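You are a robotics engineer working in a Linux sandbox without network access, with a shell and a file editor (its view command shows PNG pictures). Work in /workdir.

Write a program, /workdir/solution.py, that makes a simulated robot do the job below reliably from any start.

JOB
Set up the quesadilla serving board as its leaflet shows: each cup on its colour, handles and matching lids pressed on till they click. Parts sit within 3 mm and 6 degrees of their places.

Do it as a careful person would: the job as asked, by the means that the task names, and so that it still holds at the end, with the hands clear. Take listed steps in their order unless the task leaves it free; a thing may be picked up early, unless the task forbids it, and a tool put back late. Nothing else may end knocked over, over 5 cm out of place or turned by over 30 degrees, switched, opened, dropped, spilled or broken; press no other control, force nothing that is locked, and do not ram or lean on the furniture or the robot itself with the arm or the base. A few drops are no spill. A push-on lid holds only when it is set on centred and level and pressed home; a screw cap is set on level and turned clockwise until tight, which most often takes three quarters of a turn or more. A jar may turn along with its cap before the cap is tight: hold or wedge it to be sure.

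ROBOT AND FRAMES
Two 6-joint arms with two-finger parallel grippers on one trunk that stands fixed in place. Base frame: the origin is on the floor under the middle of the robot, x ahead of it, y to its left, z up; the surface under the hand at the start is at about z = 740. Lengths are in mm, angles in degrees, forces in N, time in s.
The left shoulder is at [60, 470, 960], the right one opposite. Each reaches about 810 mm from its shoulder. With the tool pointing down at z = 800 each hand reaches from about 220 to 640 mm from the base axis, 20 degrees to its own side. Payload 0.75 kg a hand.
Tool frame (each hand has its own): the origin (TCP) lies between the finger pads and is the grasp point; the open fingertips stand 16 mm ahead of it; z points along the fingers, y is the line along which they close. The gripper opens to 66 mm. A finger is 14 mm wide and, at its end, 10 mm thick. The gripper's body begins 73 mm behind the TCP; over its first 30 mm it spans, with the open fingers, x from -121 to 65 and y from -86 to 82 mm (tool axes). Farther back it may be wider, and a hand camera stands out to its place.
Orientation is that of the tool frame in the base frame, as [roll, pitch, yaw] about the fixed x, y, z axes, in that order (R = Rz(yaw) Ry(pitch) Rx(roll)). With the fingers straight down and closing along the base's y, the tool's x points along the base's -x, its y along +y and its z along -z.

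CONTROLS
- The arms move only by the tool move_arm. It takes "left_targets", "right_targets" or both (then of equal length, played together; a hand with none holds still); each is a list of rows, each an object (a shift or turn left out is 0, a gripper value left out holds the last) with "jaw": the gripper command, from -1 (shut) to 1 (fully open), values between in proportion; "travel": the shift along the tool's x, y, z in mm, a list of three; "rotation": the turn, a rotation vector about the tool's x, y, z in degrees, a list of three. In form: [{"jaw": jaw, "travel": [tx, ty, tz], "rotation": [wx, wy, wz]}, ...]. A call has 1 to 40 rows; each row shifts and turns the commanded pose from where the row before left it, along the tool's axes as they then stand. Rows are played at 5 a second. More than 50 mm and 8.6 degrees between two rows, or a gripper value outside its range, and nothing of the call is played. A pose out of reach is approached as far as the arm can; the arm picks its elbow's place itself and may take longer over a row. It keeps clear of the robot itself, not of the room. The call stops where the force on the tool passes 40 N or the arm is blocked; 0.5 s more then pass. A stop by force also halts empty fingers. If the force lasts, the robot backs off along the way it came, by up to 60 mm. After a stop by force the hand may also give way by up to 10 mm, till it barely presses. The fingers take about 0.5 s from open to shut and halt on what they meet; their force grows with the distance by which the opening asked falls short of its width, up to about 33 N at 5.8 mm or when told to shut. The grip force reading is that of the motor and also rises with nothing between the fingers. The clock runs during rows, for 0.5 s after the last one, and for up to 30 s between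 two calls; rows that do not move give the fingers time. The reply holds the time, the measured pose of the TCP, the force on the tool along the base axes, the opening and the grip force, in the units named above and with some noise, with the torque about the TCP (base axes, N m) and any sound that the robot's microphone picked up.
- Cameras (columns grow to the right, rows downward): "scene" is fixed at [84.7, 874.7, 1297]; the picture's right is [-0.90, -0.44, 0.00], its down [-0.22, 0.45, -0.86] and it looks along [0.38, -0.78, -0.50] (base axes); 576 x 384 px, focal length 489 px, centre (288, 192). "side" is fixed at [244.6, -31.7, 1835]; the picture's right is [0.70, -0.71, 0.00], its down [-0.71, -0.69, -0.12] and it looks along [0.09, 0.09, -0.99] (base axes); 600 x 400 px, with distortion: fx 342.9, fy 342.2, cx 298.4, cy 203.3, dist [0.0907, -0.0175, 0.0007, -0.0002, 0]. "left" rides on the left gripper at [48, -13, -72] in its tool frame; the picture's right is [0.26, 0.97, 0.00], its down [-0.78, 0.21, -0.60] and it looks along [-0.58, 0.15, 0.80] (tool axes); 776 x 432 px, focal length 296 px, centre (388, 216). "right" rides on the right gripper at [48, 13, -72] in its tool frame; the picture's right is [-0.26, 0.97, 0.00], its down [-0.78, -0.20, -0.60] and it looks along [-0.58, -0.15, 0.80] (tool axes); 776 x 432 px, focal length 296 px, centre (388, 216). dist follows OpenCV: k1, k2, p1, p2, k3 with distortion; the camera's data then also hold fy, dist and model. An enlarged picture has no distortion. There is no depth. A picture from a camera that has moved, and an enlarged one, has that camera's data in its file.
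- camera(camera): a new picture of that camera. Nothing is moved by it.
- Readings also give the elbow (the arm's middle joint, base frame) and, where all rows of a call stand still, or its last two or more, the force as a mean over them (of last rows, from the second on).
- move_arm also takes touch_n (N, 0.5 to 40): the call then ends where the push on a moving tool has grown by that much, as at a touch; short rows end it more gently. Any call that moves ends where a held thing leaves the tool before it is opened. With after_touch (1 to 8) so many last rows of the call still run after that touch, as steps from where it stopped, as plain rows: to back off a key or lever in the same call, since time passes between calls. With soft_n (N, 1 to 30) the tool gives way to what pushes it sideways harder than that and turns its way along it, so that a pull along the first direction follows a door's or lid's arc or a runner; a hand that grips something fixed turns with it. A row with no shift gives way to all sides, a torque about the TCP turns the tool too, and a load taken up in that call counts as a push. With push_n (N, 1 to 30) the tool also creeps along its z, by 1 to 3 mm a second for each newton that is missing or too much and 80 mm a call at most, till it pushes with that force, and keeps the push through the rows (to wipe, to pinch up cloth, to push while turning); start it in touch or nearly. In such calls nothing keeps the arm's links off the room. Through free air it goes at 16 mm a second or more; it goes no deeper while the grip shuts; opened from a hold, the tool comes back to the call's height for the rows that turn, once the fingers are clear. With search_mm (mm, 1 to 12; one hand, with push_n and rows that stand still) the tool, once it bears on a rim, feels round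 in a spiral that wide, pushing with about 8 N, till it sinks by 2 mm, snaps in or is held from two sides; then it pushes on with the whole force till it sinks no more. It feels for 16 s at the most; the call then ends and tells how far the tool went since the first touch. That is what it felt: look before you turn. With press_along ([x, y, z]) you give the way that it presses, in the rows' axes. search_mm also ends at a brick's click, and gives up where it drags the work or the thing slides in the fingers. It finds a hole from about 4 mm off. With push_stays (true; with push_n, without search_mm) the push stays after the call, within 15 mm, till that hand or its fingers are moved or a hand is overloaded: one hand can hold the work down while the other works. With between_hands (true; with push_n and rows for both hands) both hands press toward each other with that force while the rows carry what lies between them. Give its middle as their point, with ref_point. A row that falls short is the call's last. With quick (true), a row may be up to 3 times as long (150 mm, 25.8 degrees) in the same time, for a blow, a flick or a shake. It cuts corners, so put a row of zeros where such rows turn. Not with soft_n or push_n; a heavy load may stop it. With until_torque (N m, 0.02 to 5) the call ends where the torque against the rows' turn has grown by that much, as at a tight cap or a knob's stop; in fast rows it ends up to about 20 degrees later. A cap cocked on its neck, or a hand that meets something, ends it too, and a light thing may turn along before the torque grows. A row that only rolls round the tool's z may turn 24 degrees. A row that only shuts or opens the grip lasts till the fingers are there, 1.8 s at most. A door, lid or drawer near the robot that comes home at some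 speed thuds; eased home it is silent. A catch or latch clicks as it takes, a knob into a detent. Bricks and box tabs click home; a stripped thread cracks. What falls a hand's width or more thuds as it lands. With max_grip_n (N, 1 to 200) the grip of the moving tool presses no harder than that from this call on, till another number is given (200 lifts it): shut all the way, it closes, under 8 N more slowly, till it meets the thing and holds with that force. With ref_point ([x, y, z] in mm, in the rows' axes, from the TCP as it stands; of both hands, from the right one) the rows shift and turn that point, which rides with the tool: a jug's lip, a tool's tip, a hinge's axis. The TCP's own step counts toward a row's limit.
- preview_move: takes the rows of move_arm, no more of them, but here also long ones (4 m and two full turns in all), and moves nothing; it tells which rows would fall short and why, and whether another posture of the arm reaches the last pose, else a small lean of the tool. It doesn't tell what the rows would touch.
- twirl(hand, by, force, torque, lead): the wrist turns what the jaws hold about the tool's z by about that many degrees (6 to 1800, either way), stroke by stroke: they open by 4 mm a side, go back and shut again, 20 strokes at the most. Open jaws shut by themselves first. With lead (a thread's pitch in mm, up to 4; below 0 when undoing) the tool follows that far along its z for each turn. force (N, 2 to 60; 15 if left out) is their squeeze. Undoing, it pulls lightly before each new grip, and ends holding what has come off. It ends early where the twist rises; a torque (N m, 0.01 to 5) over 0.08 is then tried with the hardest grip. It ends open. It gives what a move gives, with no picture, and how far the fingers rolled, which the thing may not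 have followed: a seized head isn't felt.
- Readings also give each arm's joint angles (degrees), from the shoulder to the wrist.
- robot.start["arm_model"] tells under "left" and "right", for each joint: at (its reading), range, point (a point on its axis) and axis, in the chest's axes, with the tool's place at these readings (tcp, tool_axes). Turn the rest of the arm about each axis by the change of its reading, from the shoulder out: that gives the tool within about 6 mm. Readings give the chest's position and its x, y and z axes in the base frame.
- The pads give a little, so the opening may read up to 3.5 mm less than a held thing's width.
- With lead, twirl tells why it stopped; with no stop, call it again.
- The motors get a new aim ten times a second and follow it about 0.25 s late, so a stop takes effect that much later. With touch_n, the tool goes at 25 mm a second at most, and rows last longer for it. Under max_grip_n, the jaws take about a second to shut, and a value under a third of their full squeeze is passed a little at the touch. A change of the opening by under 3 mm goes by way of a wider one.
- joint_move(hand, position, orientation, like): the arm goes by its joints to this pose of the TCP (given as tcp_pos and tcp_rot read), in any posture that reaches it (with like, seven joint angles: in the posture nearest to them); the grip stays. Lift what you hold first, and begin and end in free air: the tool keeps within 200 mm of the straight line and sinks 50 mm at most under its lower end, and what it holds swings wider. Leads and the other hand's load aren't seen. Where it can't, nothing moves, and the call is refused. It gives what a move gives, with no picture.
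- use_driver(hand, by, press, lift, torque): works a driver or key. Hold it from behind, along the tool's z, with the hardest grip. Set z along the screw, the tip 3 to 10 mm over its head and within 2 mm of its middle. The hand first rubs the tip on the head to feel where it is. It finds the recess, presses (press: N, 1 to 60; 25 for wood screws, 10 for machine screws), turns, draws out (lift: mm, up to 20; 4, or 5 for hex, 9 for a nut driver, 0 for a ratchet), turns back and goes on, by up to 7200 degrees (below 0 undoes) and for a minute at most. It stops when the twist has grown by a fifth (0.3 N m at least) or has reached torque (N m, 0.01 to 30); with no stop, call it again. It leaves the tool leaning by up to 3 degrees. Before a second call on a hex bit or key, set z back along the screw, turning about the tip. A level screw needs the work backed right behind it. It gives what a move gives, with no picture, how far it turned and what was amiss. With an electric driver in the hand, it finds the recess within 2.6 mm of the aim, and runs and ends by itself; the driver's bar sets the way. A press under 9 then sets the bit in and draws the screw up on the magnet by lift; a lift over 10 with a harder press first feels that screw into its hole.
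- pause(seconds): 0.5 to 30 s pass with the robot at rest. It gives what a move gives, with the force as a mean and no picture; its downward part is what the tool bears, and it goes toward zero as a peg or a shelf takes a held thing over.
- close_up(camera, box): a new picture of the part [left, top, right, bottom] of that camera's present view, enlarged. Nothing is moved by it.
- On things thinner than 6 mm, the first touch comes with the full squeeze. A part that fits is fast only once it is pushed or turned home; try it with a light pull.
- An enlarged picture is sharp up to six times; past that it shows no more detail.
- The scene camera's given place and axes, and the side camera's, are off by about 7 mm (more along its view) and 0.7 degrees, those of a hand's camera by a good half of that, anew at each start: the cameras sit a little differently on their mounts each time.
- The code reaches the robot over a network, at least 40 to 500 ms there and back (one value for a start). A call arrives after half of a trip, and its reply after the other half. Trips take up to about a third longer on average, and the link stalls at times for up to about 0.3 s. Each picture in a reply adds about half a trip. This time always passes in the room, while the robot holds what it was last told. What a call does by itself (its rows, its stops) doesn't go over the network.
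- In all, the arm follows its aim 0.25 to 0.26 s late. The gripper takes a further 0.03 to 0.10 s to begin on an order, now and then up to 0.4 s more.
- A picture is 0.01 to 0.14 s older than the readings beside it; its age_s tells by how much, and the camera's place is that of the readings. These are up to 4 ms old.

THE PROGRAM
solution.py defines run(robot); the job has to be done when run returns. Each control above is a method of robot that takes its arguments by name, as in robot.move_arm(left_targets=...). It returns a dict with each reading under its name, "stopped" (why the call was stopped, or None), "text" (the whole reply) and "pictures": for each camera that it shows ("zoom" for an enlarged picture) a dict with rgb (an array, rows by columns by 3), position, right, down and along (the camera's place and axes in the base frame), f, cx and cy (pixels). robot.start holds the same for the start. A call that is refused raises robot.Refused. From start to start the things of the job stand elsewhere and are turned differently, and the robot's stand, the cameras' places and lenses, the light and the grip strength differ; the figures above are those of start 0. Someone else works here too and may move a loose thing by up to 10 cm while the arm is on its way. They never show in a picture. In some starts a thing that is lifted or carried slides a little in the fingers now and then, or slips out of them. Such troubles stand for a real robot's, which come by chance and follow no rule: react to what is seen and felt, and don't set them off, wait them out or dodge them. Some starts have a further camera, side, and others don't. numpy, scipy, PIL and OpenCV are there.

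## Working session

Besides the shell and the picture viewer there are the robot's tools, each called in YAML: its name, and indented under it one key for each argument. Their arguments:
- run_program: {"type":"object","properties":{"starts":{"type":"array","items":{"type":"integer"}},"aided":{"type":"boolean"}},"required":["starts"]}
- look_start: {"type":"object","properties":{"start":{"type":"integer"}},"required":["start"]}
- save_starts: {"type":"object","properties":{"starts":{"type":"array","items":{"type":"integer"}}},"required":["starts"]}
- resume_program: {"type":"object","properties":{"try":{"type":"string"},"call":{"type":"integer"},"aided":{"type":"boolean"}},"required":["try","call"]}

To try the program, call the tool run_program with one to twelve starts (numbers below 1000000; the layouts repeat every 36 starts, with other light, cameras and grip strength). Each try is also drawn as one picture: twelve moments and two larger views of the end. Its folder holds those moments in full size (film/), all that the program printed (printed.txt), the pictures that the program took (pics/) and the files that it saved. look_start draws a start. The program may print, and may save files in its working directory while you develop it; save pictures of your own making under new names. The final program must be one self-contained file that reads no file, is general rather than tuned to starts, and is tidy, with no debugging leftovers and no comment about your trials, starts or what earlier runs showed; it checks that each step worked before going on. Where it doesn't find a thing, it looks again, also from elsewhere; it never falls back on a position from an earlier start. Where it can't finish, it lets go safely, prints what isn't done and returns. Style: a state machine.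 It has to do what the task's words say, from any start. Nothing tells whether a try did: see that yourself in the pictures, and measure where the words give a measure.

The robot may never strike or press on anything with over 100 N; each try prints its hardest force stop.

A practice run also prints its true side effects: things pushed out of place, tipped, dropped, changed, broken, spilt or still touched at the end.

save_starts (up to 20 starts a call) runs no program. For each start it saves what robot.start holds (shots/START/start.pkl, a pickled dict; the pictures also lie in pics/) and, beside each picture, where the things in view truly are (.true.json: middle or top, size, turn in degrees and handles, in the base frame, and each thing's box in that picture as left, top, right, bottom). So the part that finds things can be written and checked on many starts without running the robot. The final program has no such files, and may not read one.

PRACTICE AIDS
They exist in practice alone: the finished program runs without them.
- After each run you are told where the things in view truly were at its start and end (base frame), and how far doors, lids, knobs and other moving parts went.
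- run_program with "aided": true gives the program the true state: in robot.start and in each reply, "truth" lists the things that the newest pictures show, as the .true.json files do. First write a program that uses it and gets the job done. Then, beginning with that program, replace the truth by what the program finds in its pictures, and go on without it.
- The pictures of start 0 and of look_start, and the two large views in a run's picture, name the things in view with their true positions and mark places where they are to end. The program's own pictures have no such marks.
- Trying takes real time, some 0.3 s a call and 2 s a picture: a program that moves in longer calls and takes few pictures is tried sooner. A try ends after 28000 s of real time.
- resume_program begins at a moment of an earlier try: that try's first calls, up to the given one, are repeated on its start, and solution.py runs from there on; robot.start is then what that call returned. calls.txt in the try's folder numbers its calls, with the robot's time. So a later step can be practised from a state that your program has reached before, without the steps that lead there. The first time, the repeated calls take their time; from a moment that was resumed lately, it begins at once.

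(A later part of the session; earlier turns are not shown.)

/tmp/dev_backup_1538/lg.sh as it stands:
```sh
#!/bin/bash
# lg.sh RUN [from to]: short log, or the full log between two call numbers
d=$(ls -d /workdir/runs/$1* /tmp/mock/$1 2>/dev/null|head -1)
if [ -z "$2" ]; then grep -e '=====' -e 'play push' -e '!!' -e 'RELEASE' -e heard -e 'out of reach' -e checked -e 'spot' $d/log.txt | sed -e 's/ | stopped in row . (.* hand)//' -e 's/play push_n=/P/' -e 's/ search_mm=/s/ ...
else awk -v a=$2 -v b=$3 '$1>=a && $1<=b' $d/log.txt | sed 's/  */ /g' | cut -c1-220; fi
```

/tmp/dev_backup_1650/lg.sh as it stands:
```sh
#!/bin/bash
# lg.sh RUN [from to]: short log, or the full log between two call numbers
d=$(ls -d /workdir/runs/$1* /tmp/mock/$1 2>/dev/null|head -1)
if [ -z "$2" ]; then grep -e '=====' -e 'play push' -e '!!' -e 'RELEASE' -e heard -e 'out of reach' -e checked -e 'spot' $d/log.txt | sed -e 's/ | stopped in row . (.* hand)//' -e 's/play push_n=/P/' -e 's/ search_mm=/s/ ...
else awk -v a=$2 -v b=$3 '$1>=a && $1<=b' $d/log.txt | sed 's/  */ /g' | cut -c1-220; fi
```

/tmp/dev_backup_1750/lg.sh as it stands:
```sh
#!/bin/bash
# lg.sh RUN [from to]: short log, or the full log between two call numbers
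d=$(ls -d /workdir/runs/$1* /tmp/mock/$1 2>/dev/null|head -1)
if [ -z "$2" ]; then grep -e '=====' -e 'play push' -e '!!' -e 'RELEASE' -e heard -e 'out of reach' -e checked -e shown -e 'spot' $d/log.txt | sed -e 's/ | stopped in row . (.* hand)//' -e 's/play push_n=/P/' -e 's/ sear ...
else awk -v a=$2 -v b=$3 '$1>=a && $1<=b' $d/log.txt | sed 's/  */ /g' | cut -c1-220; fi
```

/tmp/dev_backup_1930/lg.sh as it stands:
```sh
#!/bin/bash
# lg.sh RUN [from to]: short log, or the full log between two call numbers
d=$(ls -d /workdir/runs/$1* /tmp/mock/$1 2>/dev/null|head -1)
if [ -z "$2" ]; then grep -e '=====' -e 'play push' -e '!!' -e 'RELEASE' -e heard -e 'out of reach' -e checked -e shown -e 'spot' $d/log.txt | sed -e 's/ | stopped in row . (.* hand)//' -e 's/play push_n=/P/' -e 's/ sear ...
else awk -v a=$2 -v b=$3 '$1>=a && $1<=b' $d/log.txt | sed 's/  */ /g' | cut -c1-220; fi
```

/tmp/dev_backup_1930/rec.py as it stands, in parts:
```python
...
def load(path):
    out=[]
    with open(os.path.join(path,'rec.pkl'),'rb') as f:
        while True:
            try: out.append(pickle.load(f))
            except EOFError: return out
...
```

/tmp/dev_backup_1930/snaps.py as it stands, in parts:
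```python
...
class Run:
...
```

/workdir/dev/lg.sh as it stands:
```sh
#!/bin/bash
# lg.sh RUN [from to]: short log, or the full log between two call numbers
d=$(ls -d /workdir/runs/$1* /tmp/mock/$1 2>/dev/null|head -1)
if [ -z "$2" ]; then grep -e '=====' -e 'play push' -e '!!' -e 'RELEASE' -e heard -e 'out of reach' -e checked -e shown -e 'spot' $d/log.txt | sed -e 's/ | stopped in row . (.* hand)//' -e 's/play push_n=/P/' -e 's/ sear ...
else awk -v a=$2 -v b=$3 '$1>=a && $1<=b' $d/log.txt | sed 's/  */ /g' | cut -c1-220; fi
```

```bash
cd /workdir/dev; bash lg.sh 022_start43 | awk '$1>560'; echo; bash lg.sh 022_start37 | awk '$1>430 && $1<660'
```

```text
575 P3 [392.9 19.0 819.7] op 6.5 F [ 1.3 -1.7 6.9] 
576 P7s3.0 [393.4 19.5 803.3] op 6.5 F [-1.2 0.5 3.8] went [0.5, 0.6, -16.7]: sank
577 -- RELEASE height -1.9 off [ 1.5 -2.9]
592 checked spoon [ 0.0 0.0 -0.0 0.2 -0.0 -0.0] ok TRUE [ 0.2 0.5 -2.3] yaw 1 tilt 0
592 ===== spoon from [330.6 442.5 743.6] to [105.0 -63.0] left cost 0.3 lean 0 open 31
610 P3 [330.0 12.4 802.9] op 6.7 F [-0.6 0.8 11.9] 
610 -- RELEASE height -0.9 off [ 0.4 -1.3]
626 checked spoon [ 0.0 -0.0 -0.0 -0.1 0.2 2.1] ok TRUE [ 0.9 0.4 -2.3] yaw 3 tilt 0
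626 ===== quesadilla from [564.2 440.7 741.9] to [-10.5 0.0] left cost 1.5 lean 0 open 25
643 shown quesadilla [ 0.4 -0.0 -3.6 0.3 -1.4 0.1]
654 -- RELEASE height 1.4 off [ 0.8 -0.2]
662 checked quesadilla [ 0.4 -0.0 -0.3 0.1 0.0 -0.0] ok TRUE [0.6 0.5 0.1] yaw 0 tilt 0
662 ===== quesadilla from [564.1 406.1 741.9] to [-39.5 0.0] left cost 3.4 lean 0 open 25
679 shown quesadilla [-1.1 0.0 1.6 0.3 -1.5 0.2]
692 -- RELEASE height 0.6 off [-0.0 -0.2]
700 checked quesadilla [ 1.7 -1.1 -0.3 0.2 -0.0 -0.0] ok TRUE [ 1.0 -0.5 0.1] yaw 0 tilt 0
700 ===== quesadilla from [568.0 372.2 741.8] to [-68.5 0.0] left cost 1.4 lean 0 open 25
717 shown quesadilla [-0.5 -0.1 1.6 0.2 -9.0 0.1]
733 -- RELEASE height -0.2 off [-0.1 -0.9]
741 checked quesadilla [ 5.5 -0.8 -0.0 -0.2 -0.0 -0.2] NOT OK TRUE [ 4.6 -0.6 0.1] yaw 0 tilt 0
741 ===== quesadilla from [389.2 194.8 763.7] to [-68.5 0.0] left cost 4.5 lean 0 open 20
759 shown quesadilla [ 0.6 0.0 -0.4 0.4 3.2 0.2]
775 -- RELEASE height -0.2 off [ 0.0 -0.7]
783 checked quesadilla [-2.4 -0.9 -0.3 0.1 -0.0 -0.3] NOT OK TRUE [-3.4 -0.2 0.1] yaw 0 tilt 0
783 ===== quesadilla from [381.3 194.3 763.4] to [-68.5 0.0] left cost 6.3 lean 16 open 20
805 shown quesadilla [ 0.1 -0.8 -0.5 -0.1 -3.8 0.4]
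819 -- RELEASE height 0.9 off [ 1.4 -0.7]
827 checked quesadilla [ 2.7 1.9 -0.1 0.0 0.0 -0.5] NOT OK TRUE [1.7 1.5 0.1] yaw 0 tilt 0
827 ===== quesadilla from [386.0 197.5 763.8] to [-68.5 0.0] left cost 4.4 lean 0 open 20
846 shown quesadilla [ 1.2 -1.0 -1.2 -0.1 -1.3 0.4]
859 -- RELEASE height -0.1 off [-0.2 0.5]
867 checked quesadilla [ 0.2 2.7 -0.0 -0.2 0.0 -0.2] NOT OK TRUE [-0.3 1.6 0.1] yaw 0 tilt 0
867 ===== quesadilla from [383.6 198.1 763.8] to [-68.5 0.0] left cost 5.2 lean 16 open 25
884 shown quesadilla [ 0.7 -0.6 0.1 0.0 1.4 0.2]
896 -- RELEASE height 0.7 off [-0.5 0.5]
904 checked quesadilla [-1.0 2.5 -0.1 -0.2 -0.0 -0.4] ok TRUE [-1.3 1.7 0.1] yaw 0 tilt 0
904 ===== quesadilla from [647.5 359.3 741.6] to [-97.5 0.0] left cost 5.6 lean 16 open 25
922 shown quesadilla [ 3.2 0.0 -2.5 -0.0 -4.3 0.1]
935 -- RELEASE height 0.7 off [-0.1 -0.4]
943 checked quesadilla [ 2.0 -0.2 -0.4 0.0 0.0 -0.3] ok TRUE [1.1 0.6 0.1] yaw -1 tilt 0
947 checked spoon [-0.0 -0.1 0.0 -0.2 0.2 2.4] ok TRUE [ 0.9 0.4 -2.3] yaw 3 tilt 0
947 checked spoon [ 0.1 -0.1 -0.0 0.2 0.1 -0.7] ok TRUE [ 0.2 0.5 -2.3] yaw 1 tilt 0
947 checked spoon [ 0.0 -0.0 -0.1 0.0 0.3 0.7] ok TRUE [-0.5 1.6 -2.3] yaw 1 tilt 0
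951 checked quesadilla [ 1.1 -0.9 -0.4 -0.1 0.0 -0.4] ok TRUE [1.1 0.6 0.1] yaw -1 tilt 0
951 checked quesadilla [-1.1 -0.4 -0.2 -0.3 0.0 -0.1] ok TRUE [-1.3 1.7 0.1] yaw 0 tilt 0
951 checked quesadilla [ 2.0 -0.3 -0.5 0.3 0.0 -0.3] ok TRUE [ 1.0 -0.5 0.1] yaw 0 tilt 0
951 checked quesadilla [ 0.3 0.3 -0.5 0.1 0.0 -0.2] ok TRUE [0.6 0.5 0.1] yaw 0 tilt 0
952 !! 952 calls 1332

438 P14s3.0 [ 393.6 -121.2 812.1] op 16.0 F [ 0.0 -0.2 5.9] went [0.2, -0.2, -0.9] | heard: snap: sank
438 -- RELEASE height 0.4 off [0.7 0.6]
443 checked white lid [ 0.3 0.5 0.5 0.0 0.0 135.0] ok 
443 ===== spoon from [295.4 148.9 743.6] to [105.0 63.0] right cost 2.7 lean 32 open 31
463 P3 [ 459.0 -168.1 802.4] op 6.6 F [-0.7 -1.6 3.2] 
463 -- RELEASE height -3.2 off [ 0.7 -0.0]
478 checked spoon [ 0.0 0.3 -0.2 0.2 0.1 0.1] ok TRUE [ 0.9 0.0 -2.3] yaw 0 tilt 0
478 ===== spoon from [287.2 199.2 745.0] to [105.0 0.0] right cost 6.5 lean 48 open 31
498 P3 [ 397.8 -179.6 813.1] op 6.5 F [-5.6 -1.6 5.2] 
499 P7s3.0 [ 397.2 -179.8 797.6] op 6.3 F [-1.8 -0.2 1.7] went [-0.5, -0.1, -0.9]: sank
500 -- RELEASE height -2.7 off [0.9 1.0]
502 move r 3 [ 397.2 -179.5 805.8] err [ 0.4 -0.1 0.5] 0.1 Fz -4.5 op 31.5 heard: pop
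514 checked spoon [-0.0 0.0 -0.1 0.4 -0.2 -0.9] ok TRUE [ 0.3 -1.2 -2.3] yaw 0 tilt 0
514 ===== handle from [ 399.4 -212.1 764.4] to [143.0 0.0] right cost 13.1 lean 48 open 32
522 play max_grip_n=200 [ 390.0 -211.8 800.8] op 13.4 F [-1.8 -3.3 1.7] heard: snap
525 P20 [ 391.6 -211.3 799.8] op 13.4 F [-12.5 -8.6 15.8] 
526 -- RELEASE height -0.8 off [1.5 1.5]
531 checked handle [-0.0 0.2 -0.1 0.0 0.0 0.0] ok 
531 ===== red lid from [ 329.6 -126.9 784.5] to [ 54.0 -63.0] right cost 0.0 lean 0 open 34
544 P20 [ 333.9 -122.1 811.7] op 15.8 F [-3.2 -5.1 21.5] 
545 -- RELEASE height -0.2 off [2.0 3.0]
550 checked red lid [ -0.6 0.5 0.6 0.0 -0.0 135.0] ok 
550 ===== white lid from [ 392.8 -122.9 784.9] to [54.0 0.0] right cost 0.0 lean 0 open 34
562 P20 [ 395.8 -119.3 812.7] op 15.9 F [-1.7 -1.2 20.8] 
563 -- RELEASE height -0.2 off [1.2 1.1]
568 checked white lid [ 0.5 0.6 1.1 0.0 0.0 135.0] ok 
568 ===== green lid from [ 455.6 -116.4 783.8] to [54.0 63.0] right cost 0.0 lean 0 open 34
580 P20 [ 458.7 -114.0 811.1] op 15.9 F [-6.4 -6.6 17.8] 
581 -- RELEASE height -0.5 off [1.5 0.8]
586 checked green lid [ -0.3 0.4 0.3 -0.0 -0.0 105.0] ok 
586 ===== spoon from [280.3 248.7 745.1] to [105.0 -63.0] left cost 6.4 lean 40 open 31
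611 P3 [ 332.4 -175.9 809.5] op 6.3 F [-3.1 8.4 3.0] 
612 P7s3.0 [ 333.4 -179.6 798.2] op 6.9 F [ 3.4 -4.6 12.3] went [1.0, -2.6, -3.8]
614 !! INSERT: the spoon seems to have moved in the fingers
626 shown spoon [ 4.4 -0.1 3.4 -0.2 -3.8 0.0]
641 P3 [ 333.6 -177.7 798.7] op 6.9 F [-4.4 8.5 6.9] 
641 -- RELEASE height -0.7 off [ 1.0 -1.0]
657 checked spoon [ 0.0 0.1 -0.1 0.2 0.4 -0.8] ok TRUE [-0.0 0.6 -2.3] yaw 0 tilt 0
657 ===== quesadilla from [461.5 230.8 741.5] to [-10.5 0.0] left cost 7.5 lean 24 open 25
```

```bash
cd /workdir/dev; bash lg.sh 022_start37 | awk '$1>=780'; bash lg.sh 022_start37 494 532; bash lg.sh 022_start37 808 820
```

```text
788 shown quesadilla [ 1.2 0.2 -0.6 0.3 0.2 0.3]
800 -- RELEASE height 0.5 off [-0.4 0.0]
808 checked quesadilla [ 0.4 0.9 -0.3 0.1 0.0 0.3] ok TRUE [ 0.5 -0.2 0.1] yaw 0 tilt 0
815 checked spoon [-0.1 -0.1 -0.1 0.4 0.1 1.5] ok TRUE [-0.0 0.6 -2.3] yaw 0 tilt 0
815 checked spoon [ 0.1 0.1 -0.1 1.0 2.8 2.5] ok TRUE [-3.9 -3.8 -2.3] yaw -16 tilt 10
815 checked spoon [-0.0 0.1 -0.2 0.0 -0.2 0.0] ok TRUE [-0.1 0.1 -2.3] yaw 0 tilt 0
819 checked quesadilla [ 0.2 -0.5 -0.4 0.2 0.0 -0.5] ok TRUE [ 0.5 -0.2 0.1] yaw 0 tilt 0
819 checked quesadilla [ 0.9 -0.8 -0.1 0.1 0.0 -0.6] ok TRUE [ 0.9 -0.3 0.1] yaw 0 tilt 0
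819 checked quesadilla [-0.3 -0.4 -0.3 -0.0 0.0 0.1] ok TRUE [-0.5 0.7 0.1] yaw 0 tilt 0
819 checked quesadilla [-0.4 0.0 -0.3 -0.0 -0.0 0.6] ok TRUE [-0.0 0.5 0.1] yaw 0 tilt 0
820 !! 820 calls 1224
494 move r 2 [ 396.1 -180.0 817.9] err [-0.1 1.2 1.3] 0.4 Fz 1.6 op 6.4 
495 move r 1 [ 396.1 -180.0 817.9] err [-1.9 0.6 -0.2] 0.2 Fz 1.6 op 6.4 
496 move r 1 [ 396.1 -180.0 817.7] err [-0.1 0.1 -0.5] 0.3 Fz 1.5 op 6.4 
497 move r 4 [ 396.1 -180.0 811.4] err [2.0 0.1 2.5] 0.4 Fz 3.2 op 6.5 
498 play push_n=3 [ 397.8 -179.6 813.1] op 6.5 grip 24.3 F [-5.6 -1.6 5.2] 
499 play push_n=7 search_mm=3.0 [ 397.2 -179.8 797.6] op 6.3 grip 24.7 F [-1.8 -0.2 1.7] the right went: [-0.5, -0.1, -0.9] | stopped in row 3 (right hand): sank
500 fit 182 spoon sup 0.93 seen 18 share 0.15 d [-0.1 -0.1 0.7 0.2 -0.2 -2.6] at [ 396.6 -173.9 747.0]
500 fit 183 spoon sup 0.96 seen 14 share 0.13 d [ 0.0 -0.0 0.9 0.0 -2.0 -0.8] at [ 396.6 -174.0 747.2]
500 fit 184 board sup 0.62 seen 68 share 0.23 d [-0.0 -0.1 -0.3 -0.1 -0.0 0.1] at [386.3 -70.3 763.7]
500 -- RELEASE height -2.7 off [0.9 1.0]
501 play max_grip_n=200.0 [ 397.2 -179.5 797.8] op 31.5 grip 0.2 F [0.5 0.1 0.0] 
501 -- SQUARE
502 move r 3 [ 397.2 -179.5 805.8] err [ 0.4 -0.1 0.5] 0.1 Fz -4.5 op 31.5 heard: pop
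503 move r 4 [ 397.2 -179.5 828.3] err [1.3 0.0 1.5] 0.2 Fz -2.7 op 31.5 
504 move r 2 [ 396.1 -179.3 826.7] err [-1.1 -0.5 -0.3] 0.1 Fz 1.1 op 31.5 
505 play max_grip_n=10 [ 395.2 -179.9 826.4] op 4.2 grip 11.2 F [-0.2 -0.4 0.2] 
506 play max_grip_n=200.0 [ 395.2 -179.9 826.4] op 30.9 grip 0.0 F [ 0.3 -0.4 0.2] 
506 -- WITHDRAW
507 move r 3 [ 395.2 -179.9 834.4] err [-1.3 -0.6 -1.0] 0.4 Fz -3.9 op 30.9 
508 move r 4 [ 395.2 -179.9 858.4] err [-1.5 -0.1 -1.4] 0.3 Fz -2.8 op 30.9 
509 move r 3 [ 398.4 -216.9 879.9] err [0.5 0.9 0.4] 0.3 Fz -3.0 op 66.1 
509 -- CHECK
510 fit 185 board sup 0.59 seen 472 share 0.87 d [ 0.5 0.7 -0.5 0.0 -0.1 -0.3] at [387.1 -70.7 763.5]
511 move r 1 [ 399.0 -216.1 880.5] err [-0.4 -0.1 -0.2] 0.2 Fz -2.0 op 66.1 
513 move r 11 [ 405.8 -144.6 879.9] err [-0.7 0.1 -0.1] 0.3 Fz -0.8 op 66.1 
514 fit 186 board sup 0.64 seen 503 share 0.85 d [-1.1 -0.1 0.7 0.0 0.2 0.3] at [386.9 -69.7 764.7]
514 fit 187 spoon sup 0.81 seen 123 share 0.85 d [-0.0 0.0 -0.1 0.4 -0.2 -0.9] at [ 396.3 -174.2 750.3]
514 checked spoon [-0.0 0.0 -0.1 0.4 -0.2 -0.9] ok TRUE [ 0.3 -1.2 -2.3] yaw 0 tilt 0
514 ===== handle from [ 399.4 -212.1 764.4] to [143.0 0.0] right cost 13.1 lean 48 open 32
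515 move r 19 [ 353.5 -216.1 854.4] err [-0.1 1.1 2.7] 0.6 Fz 1.7 op 66.1 
516 fit 188 board sup 0.57 seen 466 share 0.72 d [-1.1 -1.1 1.0 -0.0 0.2 0.2] at [385.7 -68.7 765.0]
516 fit 189 handle sup 0.85 seen 116 share 0.94 d [ 0.1 0.3 0.0 0.0 -0.0 0.6] at [ 398.7 -211.3 764.8]
517 move r 3 [ 376.5 -213.6 827.4] err [-0.1 1.2 -0.2] 0.3 Fz 2.1 op 66.1 
518 fit 190 board sup 0.69 seen 351 share 0.56 d [ 0.1 -0.0 0.9 -0.0 0.2 -0.0] at [385.7 -68.8 764.9]
518 fit 191 handle sup 0.86 seen 114 share 0.93 d [-0.0 0.1 0.0 0.0 -0.0 0.1] at [ 398.6 -211.5 764.6]
518 -- GRASP
519 move r 3 [ 383.9 -213.0 818.6] err [ 0.2 0.6 -0.2] 0.5 Fz 2.2 op 32.0 
520 move r 4 [ 389.8 -212.4 806.2] err [ 1.1 -1.0 -0.6] 0.4 Fz 2.1 op 32.0 
521 move r 2 [ 389.8 -212.4 801.2] err [-0.2 0.2 -0.7] 0.5 Fz 2.5 op 32.0 
522 play max_grip_n=200 [ 390.0 -211.8 800.8] op 13.4 grip 33.1 F [-1.8 -3.3 1.7] heard: snap
523 move r 2 [ 390.0 -211.8 805.8] err [-0.7 -0.8 -5.1] 0.7 Fz -8.7 op 13.4 
525 play push_n=20 [ 391.6 -211.3 799.8] op 13.4 grip 32.9 F [-12.5 -8.6 15.8] 
526 play touch_n=0.5 [ 391.3 -211.5 799.9] op 13.4 grip 33.3 F [3.0 0.9 0.3] stopped in row 2 (right hand): the force on the tool changed by as much as was asked; the commanded pose now lies on the row's line, as far alo
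526 -- RELEASE height -0.8 off [1.5 1.5]
527 play max_grip_n=200.0 [ 389.6 -212.3 798.2] op 25.1 grip 0.0 F [-0.3 -1.8 -1.5] 
527 -- WITHDRAW
528 move r 3 [ 389.6 -212.3 806.2] err [-1.8 0.4 -2.2] 1.1 Fz -3.0 op 25.1 
529 move r 4 [ 389.6 -212.3 830.2] err [-1.8 0.5 -3.3] 1.2 Fz -4.4 op 25.1 
530 move r 3 [ 352.7 -215.8 851.8] err [ 1.5 0.0 -1.7] 1.3 Fz -2.4 op 65.7 
530 -- CHECK
531 fit 192 board sup 0.60 seen 436 share 0.67 d [-1.0 0.9 0.8 0.0 0.1 0.1] at [386.4 -67.7 764.8]
531 fit 193 handle sup 0.87 seen 116 share 0.93 d [-0.3 -0.0 -0.3 -0.0 0.0 -0.3] at [ 400.0 -210.3 764.3]
531 checked handle [-0.0 0.2 -0.1 0.0 0.0 0.0] ok 
531 ===== red lid from [ 329.6 -126.9 784.5] to [ 54.0 -63.0] right cost 0.0 lean 0 open 34
532 move r 1 [ 354.4 -215.6 873.7] err [-0.0 0.1 -2.6] 1.3 Fz -3.4 op 65.7 
808 fit 286 board sup 0.59 seen 542 share 0.66 d [-0.3 0.2 0.1 -0.0 -0.0 -0.1] at [387.5 -68.5 764.1]
808 fit 287 quesadilla sup 0.77 seen 307 share 0.79 d [ 0.4 0.9 -0.3 0.1 0.0 0.3] at [379.1 29.6 763.8]
808 checked quesadilla [ 0.4 0.9 -0.3 0.1 0.0 0.3] ok TRUE [ 0.5 -0.2 0.1] yaw 0 tilt 0
808 -- INSPECT
808 -- CHECK
809 move l 16 [ 340.0 500.0 1030.0] err [-0.6 0.2 -0.3] 0.2 Fz -1.7 op 65.9 
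810 move r 1 [ 341.3 -501.1 1031.8] err [ 0.3 -0.6 1.3] 0.4 Fz -3.5 op 65.9 
812 move r 18 [ 407.0 -142.7 930.2] err [-2.2 1.1 0.0] 0.2 Fz -0.5 op 65.9 
813 fit 288 board sup 0.58 seen 727 share 0.94 d [ 0.5 0.5 -0.5 0.0 0.0 0.1] at [388.0 -68.9 763.5]
814 move r 10 [ 427.2 -163.2 980.2] err [ 0.3 0.4 -0.9] 0.4 Fz 1.7 op 65.9 
815 fit 289 board sup 0.68 seen 417 share 0.55 d [ 0.5 0.5 -0.7 0.0 -0.1 -0.2] at [388.6 -69.4 763.3]
815 fit 290 spoon sup 0.69 seen 99 share 0.65 d [-0.1 -0.2 0.0 0.2 -0.3 2.2] at [ 335.2 -179.7 749.3]
815 fit 291 spoon sup 0.54 seen 84 share 0.90 d [0.1 0.1 0.0 0.5 3.0 3.4] at [ 398.0 -174.1 749.3]
815 fit 292 spoon sup 0.87 seen 132 share 0.85 d [-0.1 -0.2 0.0 -0.1 -0.3 -0.1] at [ 460.7 -168.4 749.2]
815 checked spoon [-0.1 -0.1 -0.1 0.4 0.1 1.5] ok TRUE [-0.0 0.6 -2.3] yaw 0 tilt 0
815 checked spoon [ 0.1 0.1 -0.1 1.0 2.8 2.5] ok TRUE [-3.9 -3.8 -2.3] yaw -16 tilt 10
815 checked spoon [-0.0 0.1 -0.2 0.0 -0.2 0.0] ok TRUE [-0.1 0.1 -2.3] yaw 0 tilt 0
815 -- CHECK
816 move r 12 [377.0 -8.8 930.1] err [ 2.1 -1.5 -0.2] 0.2 Fz -0.1 op 65.9 
817 fit 293 board sup 0.50 seen 401 share 0.52 d [-0.7 -1.3 0.2 -0.0 0.1 0.1] at [387.2 -68.8 764.2]
818 move r 10 [388.2 -31.1 978.7] err [-0.7 -1.2 4.5] 0.2 Fz -3.9 op 65.9 
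819 fit 294 board sup 0.59 seen 600 share 0.72 d [ 0.5 0.4 -0.3 0.0 0.1 -0.0] at [387.6 -69.3 763.7]
819 fit 295 quesadilla sup 0.74 seen 287 share 0.68 d [-0.2 -1.5 -0.1 0.1 -0.0 -0.7] at [379.1 27.3 763.4]
819 fit 296 quesadilla sup 0.86 seen 311 share 0.76 d [-0.1 -0.7 -0.1 0.1 -0.0 -0.8] at [382.5 -1.7 763.7]
819 fit 297 quesadilla sup 0.84 seen 298 share 0.76 d [ 0.2 -1.1 -0.1 0.1 0.0 -0.2] at [383.8 -30.4 763.5]
819 fit 298 quesadilla sup 0.85 seen 316 share 0.72 d [ 0.1 -0.4 -0.1 -0.4 -0.0 0.1] at [386.3 -58.8 763.5]
819 checked quesadilla [ 0.2 -0.5 -0.4 0.2 0.0 -0.5] ok TRUE [ 0.5 -0.2 0.1] yaw 0 tilt 0
819 checked quesadilla [ 0.9 -0.8 -0.1 0.1 0.0 -0.6] ok TRUE [ 0.9 -0.3 0.1] yaw 0 tilt 0
819 checked quesadilla [-0.3 -0.4 -0.3 -0.0 0.0 0.1] ok TRUE [-0.5 0.7 0.1] yaw 0 tilt 0
819 checked quesadilla [-0.4 0.0 -0.3 -0.0 -0.0 0.6] ok TRUE [-0.0 0.5 0.1] yaw 0 tilt 0
819 -- INSPECT
819 -- FINISH
820 move r 15 [ 340.0 -500.0 1030.0] err [-1.7 -1.3 2.7] 0.4 Fz -1.3 op 65.9 
820 !! 820 calls 1224
```

View /workdir/runs/022_start37/film.png

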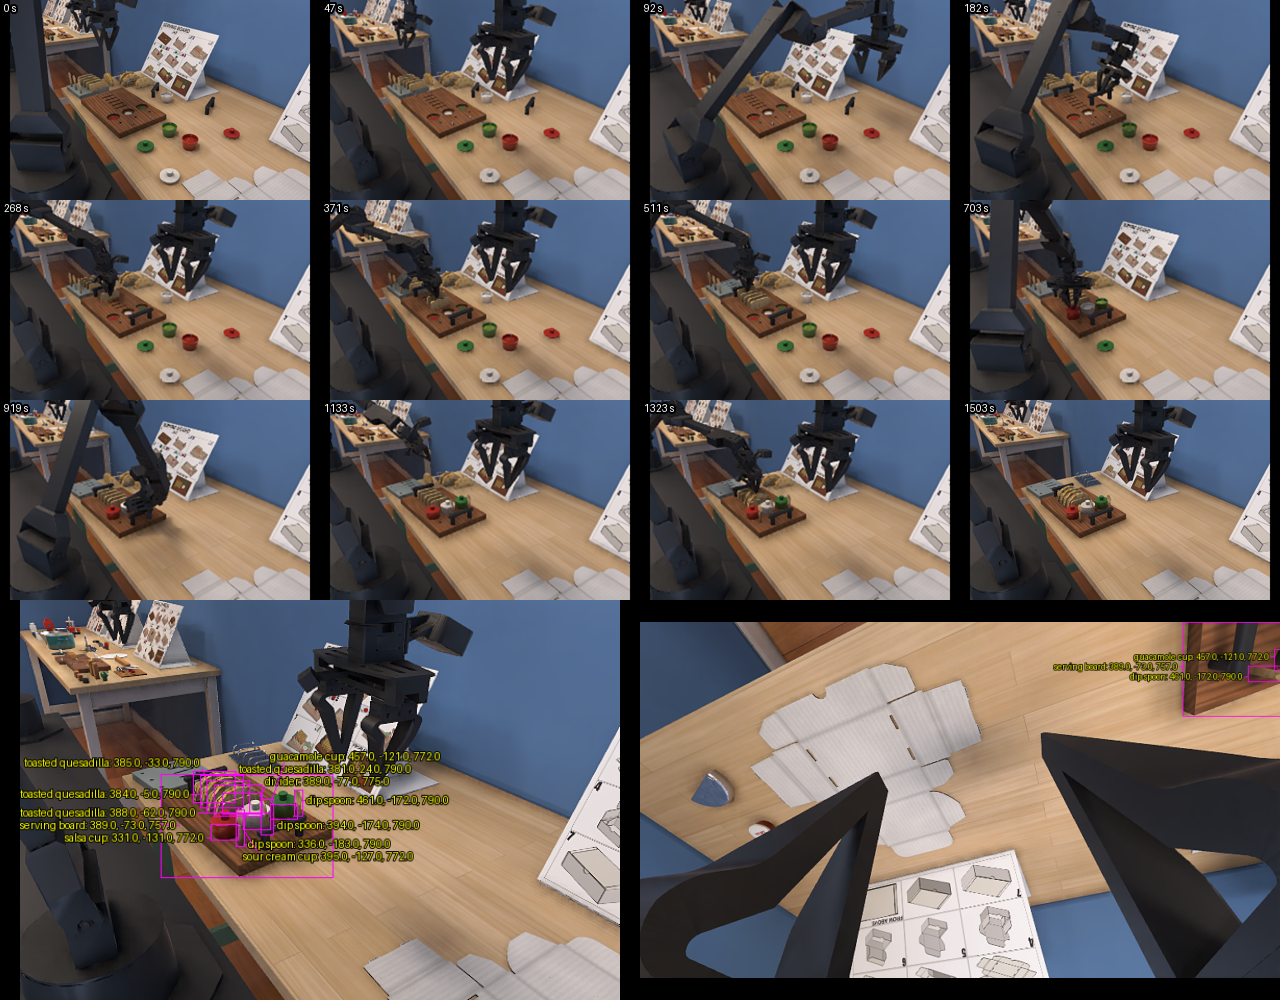

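```bash
cd /workdir/dev; cat snaps.py; cat > t13.py <<'E'
import sys,snaps,numpy as np
R=snaps.Run(sys.argv[1]); name=sys.argv[2]; a,b=int(sys.argv[3]),int(sys.argv[4])
for x in R.snaps:
    if a<=x['n']<=b:
        T=x['truth']; T=T['things'] if isinstance(T,dict) else T or []
        print(x['n'],x['state'],[ (t['centre'],t['yaw'],t['tilt']) for t in T if name in t['name']])
E
python t13.py /workdir/runs/022_start37 spoon 510 680 | cut -c1-220; python - <<'E'
import rec
L=rec.load('/workdir/runs/022_start43')
for i,(n,k,r) in enumerate(L):
    if isinstance(r,dict) and 'heard' in r.get('text',''):
        print(i,[l for l in r['text'].split('\n') if 'heard' in l])
x=[r for n,k,r in L if isinstance(r,dict) and r.get('truth')][-2]
print(x['truth'])
E
```

```text
"views of a run with the things as believed then"
import pickle, rec, sol as S, numpy as np
KINDS={k.title:k for k in [S.BOARD,S.RACK,S.HANDLE,S.DIVIDER,S.SPOON,S.QUESADILLA,*S.CUPS.values(),*S.LIDS.values()]}
class Run:
        s.snaps=[]
        with open(path+'/snaps.pkl','rb') as f:
            try:
                while True: s.snaps.append(pickle.load(f))
            except EOFError: pass
        s.calls=[c for c in rec.load(path) if not isinstance(c[2],str)]; s.by={x['n']:x for x in s.snaps}
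        s.cal={x['hand']:x['cal'] for x in s.snaps}
    def picture(s,x): return rec.unpack(s.calls[x['n']][2])['pictures'][x['hand']]
    def view(s,x):
        C=S.Calibration(x['hand']); C.values,C.mount=s.cal[x['hand']] if x['state']=='CALIBRATE' else x['cal']
        return C.view(s.picture(x),S.fingers(round(x['op'])))
    def world(s,x):
        W=S.World(); allt=[W.board,W.rack]+W.parts
        for t,(name,T,c) in zip(allt,x['things']):
            t.carrier=t.local=None
            if T is not None: t.put(T,{'board':W.board,'rack':W.rack}.get(c))
            t.where=c
        return W,allt
510 CHECK [([285.0, 245.0, 786.0], -82.0, 0), ([397.0, -178.0, 790.0], -85.0, 0), ([461.0, -173.0, 790.0], -85.0, 0)]
514 CHECK [([285.0, 245.0, 786.0], -82.0, 0), ([397.0, -178.0, 790.0], -85.0, 0), ([461.0, -173.0, 790.0], -85.0, 0)]
516 APPROACH [([285.0, 245.0, 786.0], -82.0, 0), ([397.0, -178.0, 790.0], -85.0, 0), ([461.0, -173.0, 790.0], -85.0, 0)]
518 APPROACH [([285.0, 245.0, 786.0], -82.0, 0), ([397.0, -178.0, 790.0], -85.0, 0), ([461.0, -173.0, 790.0], -85.0, 0)]
531 CHECK [([285.0, 245.0, 786.0], -82.0, 0), ([394.0, -174.0, 790.0], -101.0, 9), ([461.0, -172.0, 790.0], -85.0, 0)]
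535 APPROACH [([285.0, 245.0, 786.0], -82.0, 0), ([394.0, -174.0, 790.0], -101.0, 9), ([461.0, -172.0, 790.0], -85.0, 0)]
537 APPROACH [([285.0, 245.0, 786.0], -82.0, 0), ([394.0, -174.0, 790.0], -101.0, 9), ([461.0, -172.0, 790.0], -85.0, 0)]
550 CHECK [([285.0, 245.0, 786.0], -82.0, 0), ([394.0, -174.0, 790.0], -101.0, 9), ([461.0, -172.0, 790.0], -85.0, 0)]
554 APPROACH [([285.0, 245.0, 786.0], -82.0, 0), ([394.0, -174.0, 790.0], -101.0, 9), ([461.0, -172.0, 790.0], -85.0, 0)]
556 APPROACH [([285.0, 245.0, 786.0], -82.0, 0), ([394.0, -174.0, 790.0], -101.0, 9), ([461.0, -172.0, 790.0], -85.0, 0)]
568 CHECK [([285.0, 245.0, 786.0], -82.0, 0), ([394.0, -174.0, 790.0], -101.0, 10), ([461.0, -172.0, 790.0], -85.0, 0)]
572 APPROACH [([285.0, 245.0, 786.0], -82.0, 0), ([394.0, -174.0, 790.0], -101.0, 10), ([461.0, -172.0, 790.0], -85.0, 0)]
574 APPROACH [([285.0, 245.0, 786.0], -82.0, 0), ([394.0, -174.0, 790.0], -101.0, 10), ([461.0, -172.0, 790.0], -85.0, 0)]
586 CHECK [([285.0, 245.0, 786.0], -82.0, 0), ([394.0, -174.0, 790.0], -101.0, 10), ([461.0, -172.0, 790.0], -85.0, 0)]
593 APPROACH [([285.0, 245.0, 786.0], -82.0, 0), ([394.0, -174.0, 790.0], -101.0, 10), ([461.0, -172.0, 790.0], -85.0, 0)]
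595 APPROACH [([285.0, 245.0, 786.0], -82.0, 0), ([394.0, -174.0, 790.0], -101.0, 10), ([461.0, -172.0, 790.0], -85.0, 0)]
603 ALIGN [([333.0, -180.0, 881.0], 95.0, 0), ([394.0, -174.0, 790.0], -101.0, 10), ([461.0, -172.0, 790.0], -85.0, 0)]
605 ALIGN [([334.0, -181.0, 816.0], 95.0, 0), ([394.0, -174.0, 790.0], -101.0, 10), ([461.0, -172.0, 790.0], -85.0, 0)]
614 INSERT [([336.0, -185.0, 790.0], 109.0, 3), ([394.0, -174.0, 790.0], -101.0, 10), ([461.0, -172.0, 790.0], -85.0, 0)]
621 SHOW [([421.0, 86.0, 907.0], -167.0, 5), ([394.0, -174.0, 790.0], -101.0, 10), ([461.0, -172.0, 790.0], -85.0, 0)]
625 SHOW [([421.0, 87.0, 908.0], -167.0, 5), ([394.0, -174.0, 790.0], -101.0, 10), ([461.0, -172.0, 790.0], -85.0, 0)]
630 ALIGN [([334.0, -181.0, 882.0], 108.0, 1), ([394.0, -174.0, 790.0], -101.0, 10), ([461.0, -172.0, 790.0], -85.0, 0)]
632 ALIGN [([334.0, -184.0, 817.0], 109.0, 0), ([394.0, -174.0, 790.0], -101.0, 10), ([461.0, -172.0, 790.0], -85.0, 0)]
653 CHECK [([336.0, -183.0, 790.0], 95.0, 0), ([394.0, -174.0, 790.0], -101.0, 10), ([461.0, -172.0, 790.0], -85.0, 0)]
657 CHECK [([336.0, -183.0, 790.0], 95.0, 0), ([394.0, -174.0, 790.0], -101.0, 10), ([461.0, -172.0, 790.0], -85.0, 0)]
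659 APPROACH [([336.0, -183.0, 790.0], 95.0, 0), ([394.0, -174.0, 790.0], -101.0, 10), ([461.0, -172.0, 790.0], -85.0, 0)]
661 APPROACH [([336.0, -183.0, 790.0], 95.0, 0), ([394.0, -174.0, 790.0], -101.0, 10), ([461.0, -172.0, 790.0], -85.0, 0)]
669 SHOW [([336.0, -183.0, 790.0], 95.0, 0), ([394.0, -174.0, 790.0], -101.0, 10), ([461.0, -172.0, 790.0], -85.0, 0)]
673 SHOW [([336.0, -183.0, 790.0], 95.0, 0), ([394.0, -174.0, 790.0], -101.0, 10), ([461.0, -172.0, 790.0], -85.0, 0)]
678 ALIGN [([336.0, -183.0, 790.0], 95.0, 0), ([394.0, -174.0, 790.0], -101.0, 10), ([461.0, -172.0, 790.0], -85.0, 0)]
680 ALIGN [([336.0, -183.0, 790.0], 95.0, 0), ([394.0, -174.0, 790.0], -101.0, 10), ([461.0, -172.0, 790.0], -85.0, 0)]
76 ['heard: snap']
102 ['heard: snap']
426 ['heard: snap']
451 ['heard: snap']
478 ['heard: snap']
[{'name': 'serving board', 'centre': [388.0, 127.0, 757.0], 'size': [320.0, 200.0, 34.0], 'yaw': -87.0, 'tilt': 0, 'foot_top_z': [740.0, 774.0]}, {'name': 'divider', 'centre': [389.0, 123.0, 775.0], 'size': [6.0, 84.0, 46.0], 'yaw': -87.0, 'tilt': 0, 'foot_top_z': [752.0, 798.0]}, {'name': 'divider', 'centre': [387.0, 152.0, 775.0], 'size': [6.0, 84.0, 46.0], 'yaw': -87.0, 'tilt': 0, 'foot_top_z': [752.0, 798.0]}, {'name': 'divider', 'centre': [386.0, 181.0, 775.0], 'size': [6.0, 84.0, 46.0], 'yaw': -87.0, 'tilt': 0, 'foot_top_z': [752.0, 798.0]}, {'name': 'divider', 'centre': [384.0, 210.0, 775.0], 'size': [6.0, 84.0, 46.0], 'yaw': -86.0, 'tilt': 0, 'foot_top_z': [752.0, 798.0]}, {'name': 'divider', 'centre': [382.0, 239.0, 775.0], 'size': [6.0, 84.0, 46.0], 'yaw': -87.0, 'tilt': 0, 'foot_top_z': [752.0, 798.0]}, {'name': 'dip spoon', 'centre': [331.0, 18.0, 790.0], 'size': [23.0, 8.0, 84.0], 'yaw': -84.0, 'tilt': 0, 'foot_top_z': [748.0, 832.0]}, {'name': 'dip spoon',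 'centre': [394.0, 22.0, 790.0], 'size': [23.0, 8.0, 84.0], 'yaw': -86.0, 'tilt': 0, 'foot_top_z': [748.0, 832.0]}, {'name': 'dip spoon', 'centre': [458.0, 26.0, 790.0], 'size': [23.0, 8.0, 84.0], 'yaw': -86.0, 'tilt': 0, 'foot_top_z': [748.0, 832.0]}, {'name': 'toasted quesadilla', 'centre': [388.0, 138.0, 790.0], 'size': [15.0, 103.0, 52.0], 'yaw': -87.0, 'tilt': 0, 'foot_top_z': [764.0, 815.0]}, {'name': 'toasted quesadilla', 'centre': [387.0, 166.0, 790.0], 'size': [15.0, 103.0, 52.0], 'yaw': -87.0, 'tilt': 0, 'foot_top_z': [764.0, 815.0]}, {'name': 'toasted quesadilla', 'centre': [383.0, 197.0, 790.0], 'size': [15.0, 103.0, 52.0], 'yaw': -87.0, 'tilt': 0, 'foot_top_z': [764.0, 815.0]}, {'name': 'toasted quesadilla', 'centre': [384.0, 225.0, 790.0], 'size': [15.0, 103.0, 52.0], 'yaw': 92.0, 'tilt': 0, 'foot_top_z': [764.0, 815.0]}, {'name': 'salsa cup', 'centre': [329.0, 70.0, 772.0], 'size': [52.0, 52.0, 34.0], 'yaw': 34.0, 'tilt': 0, 'foot_top_z': [755.0, 789.0]}, {'name': 'sour cream cup', 'centre': [392.0, 74.0, 772.0], 'size': [52.0, 52.0, 34.0], 'yaw': -17.0, 'tilt': 0, 'foot_top_z': [755.0, 789.0]}, {'name': 'guacamole cup', 'centre': [455.0, 78.0, 772.0], 'size': [52.0, 52.0, 34.0], 'yaw': -63.0, 'tilt': 0, 'foot_top_z': [755.0, 789.0]}]
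```

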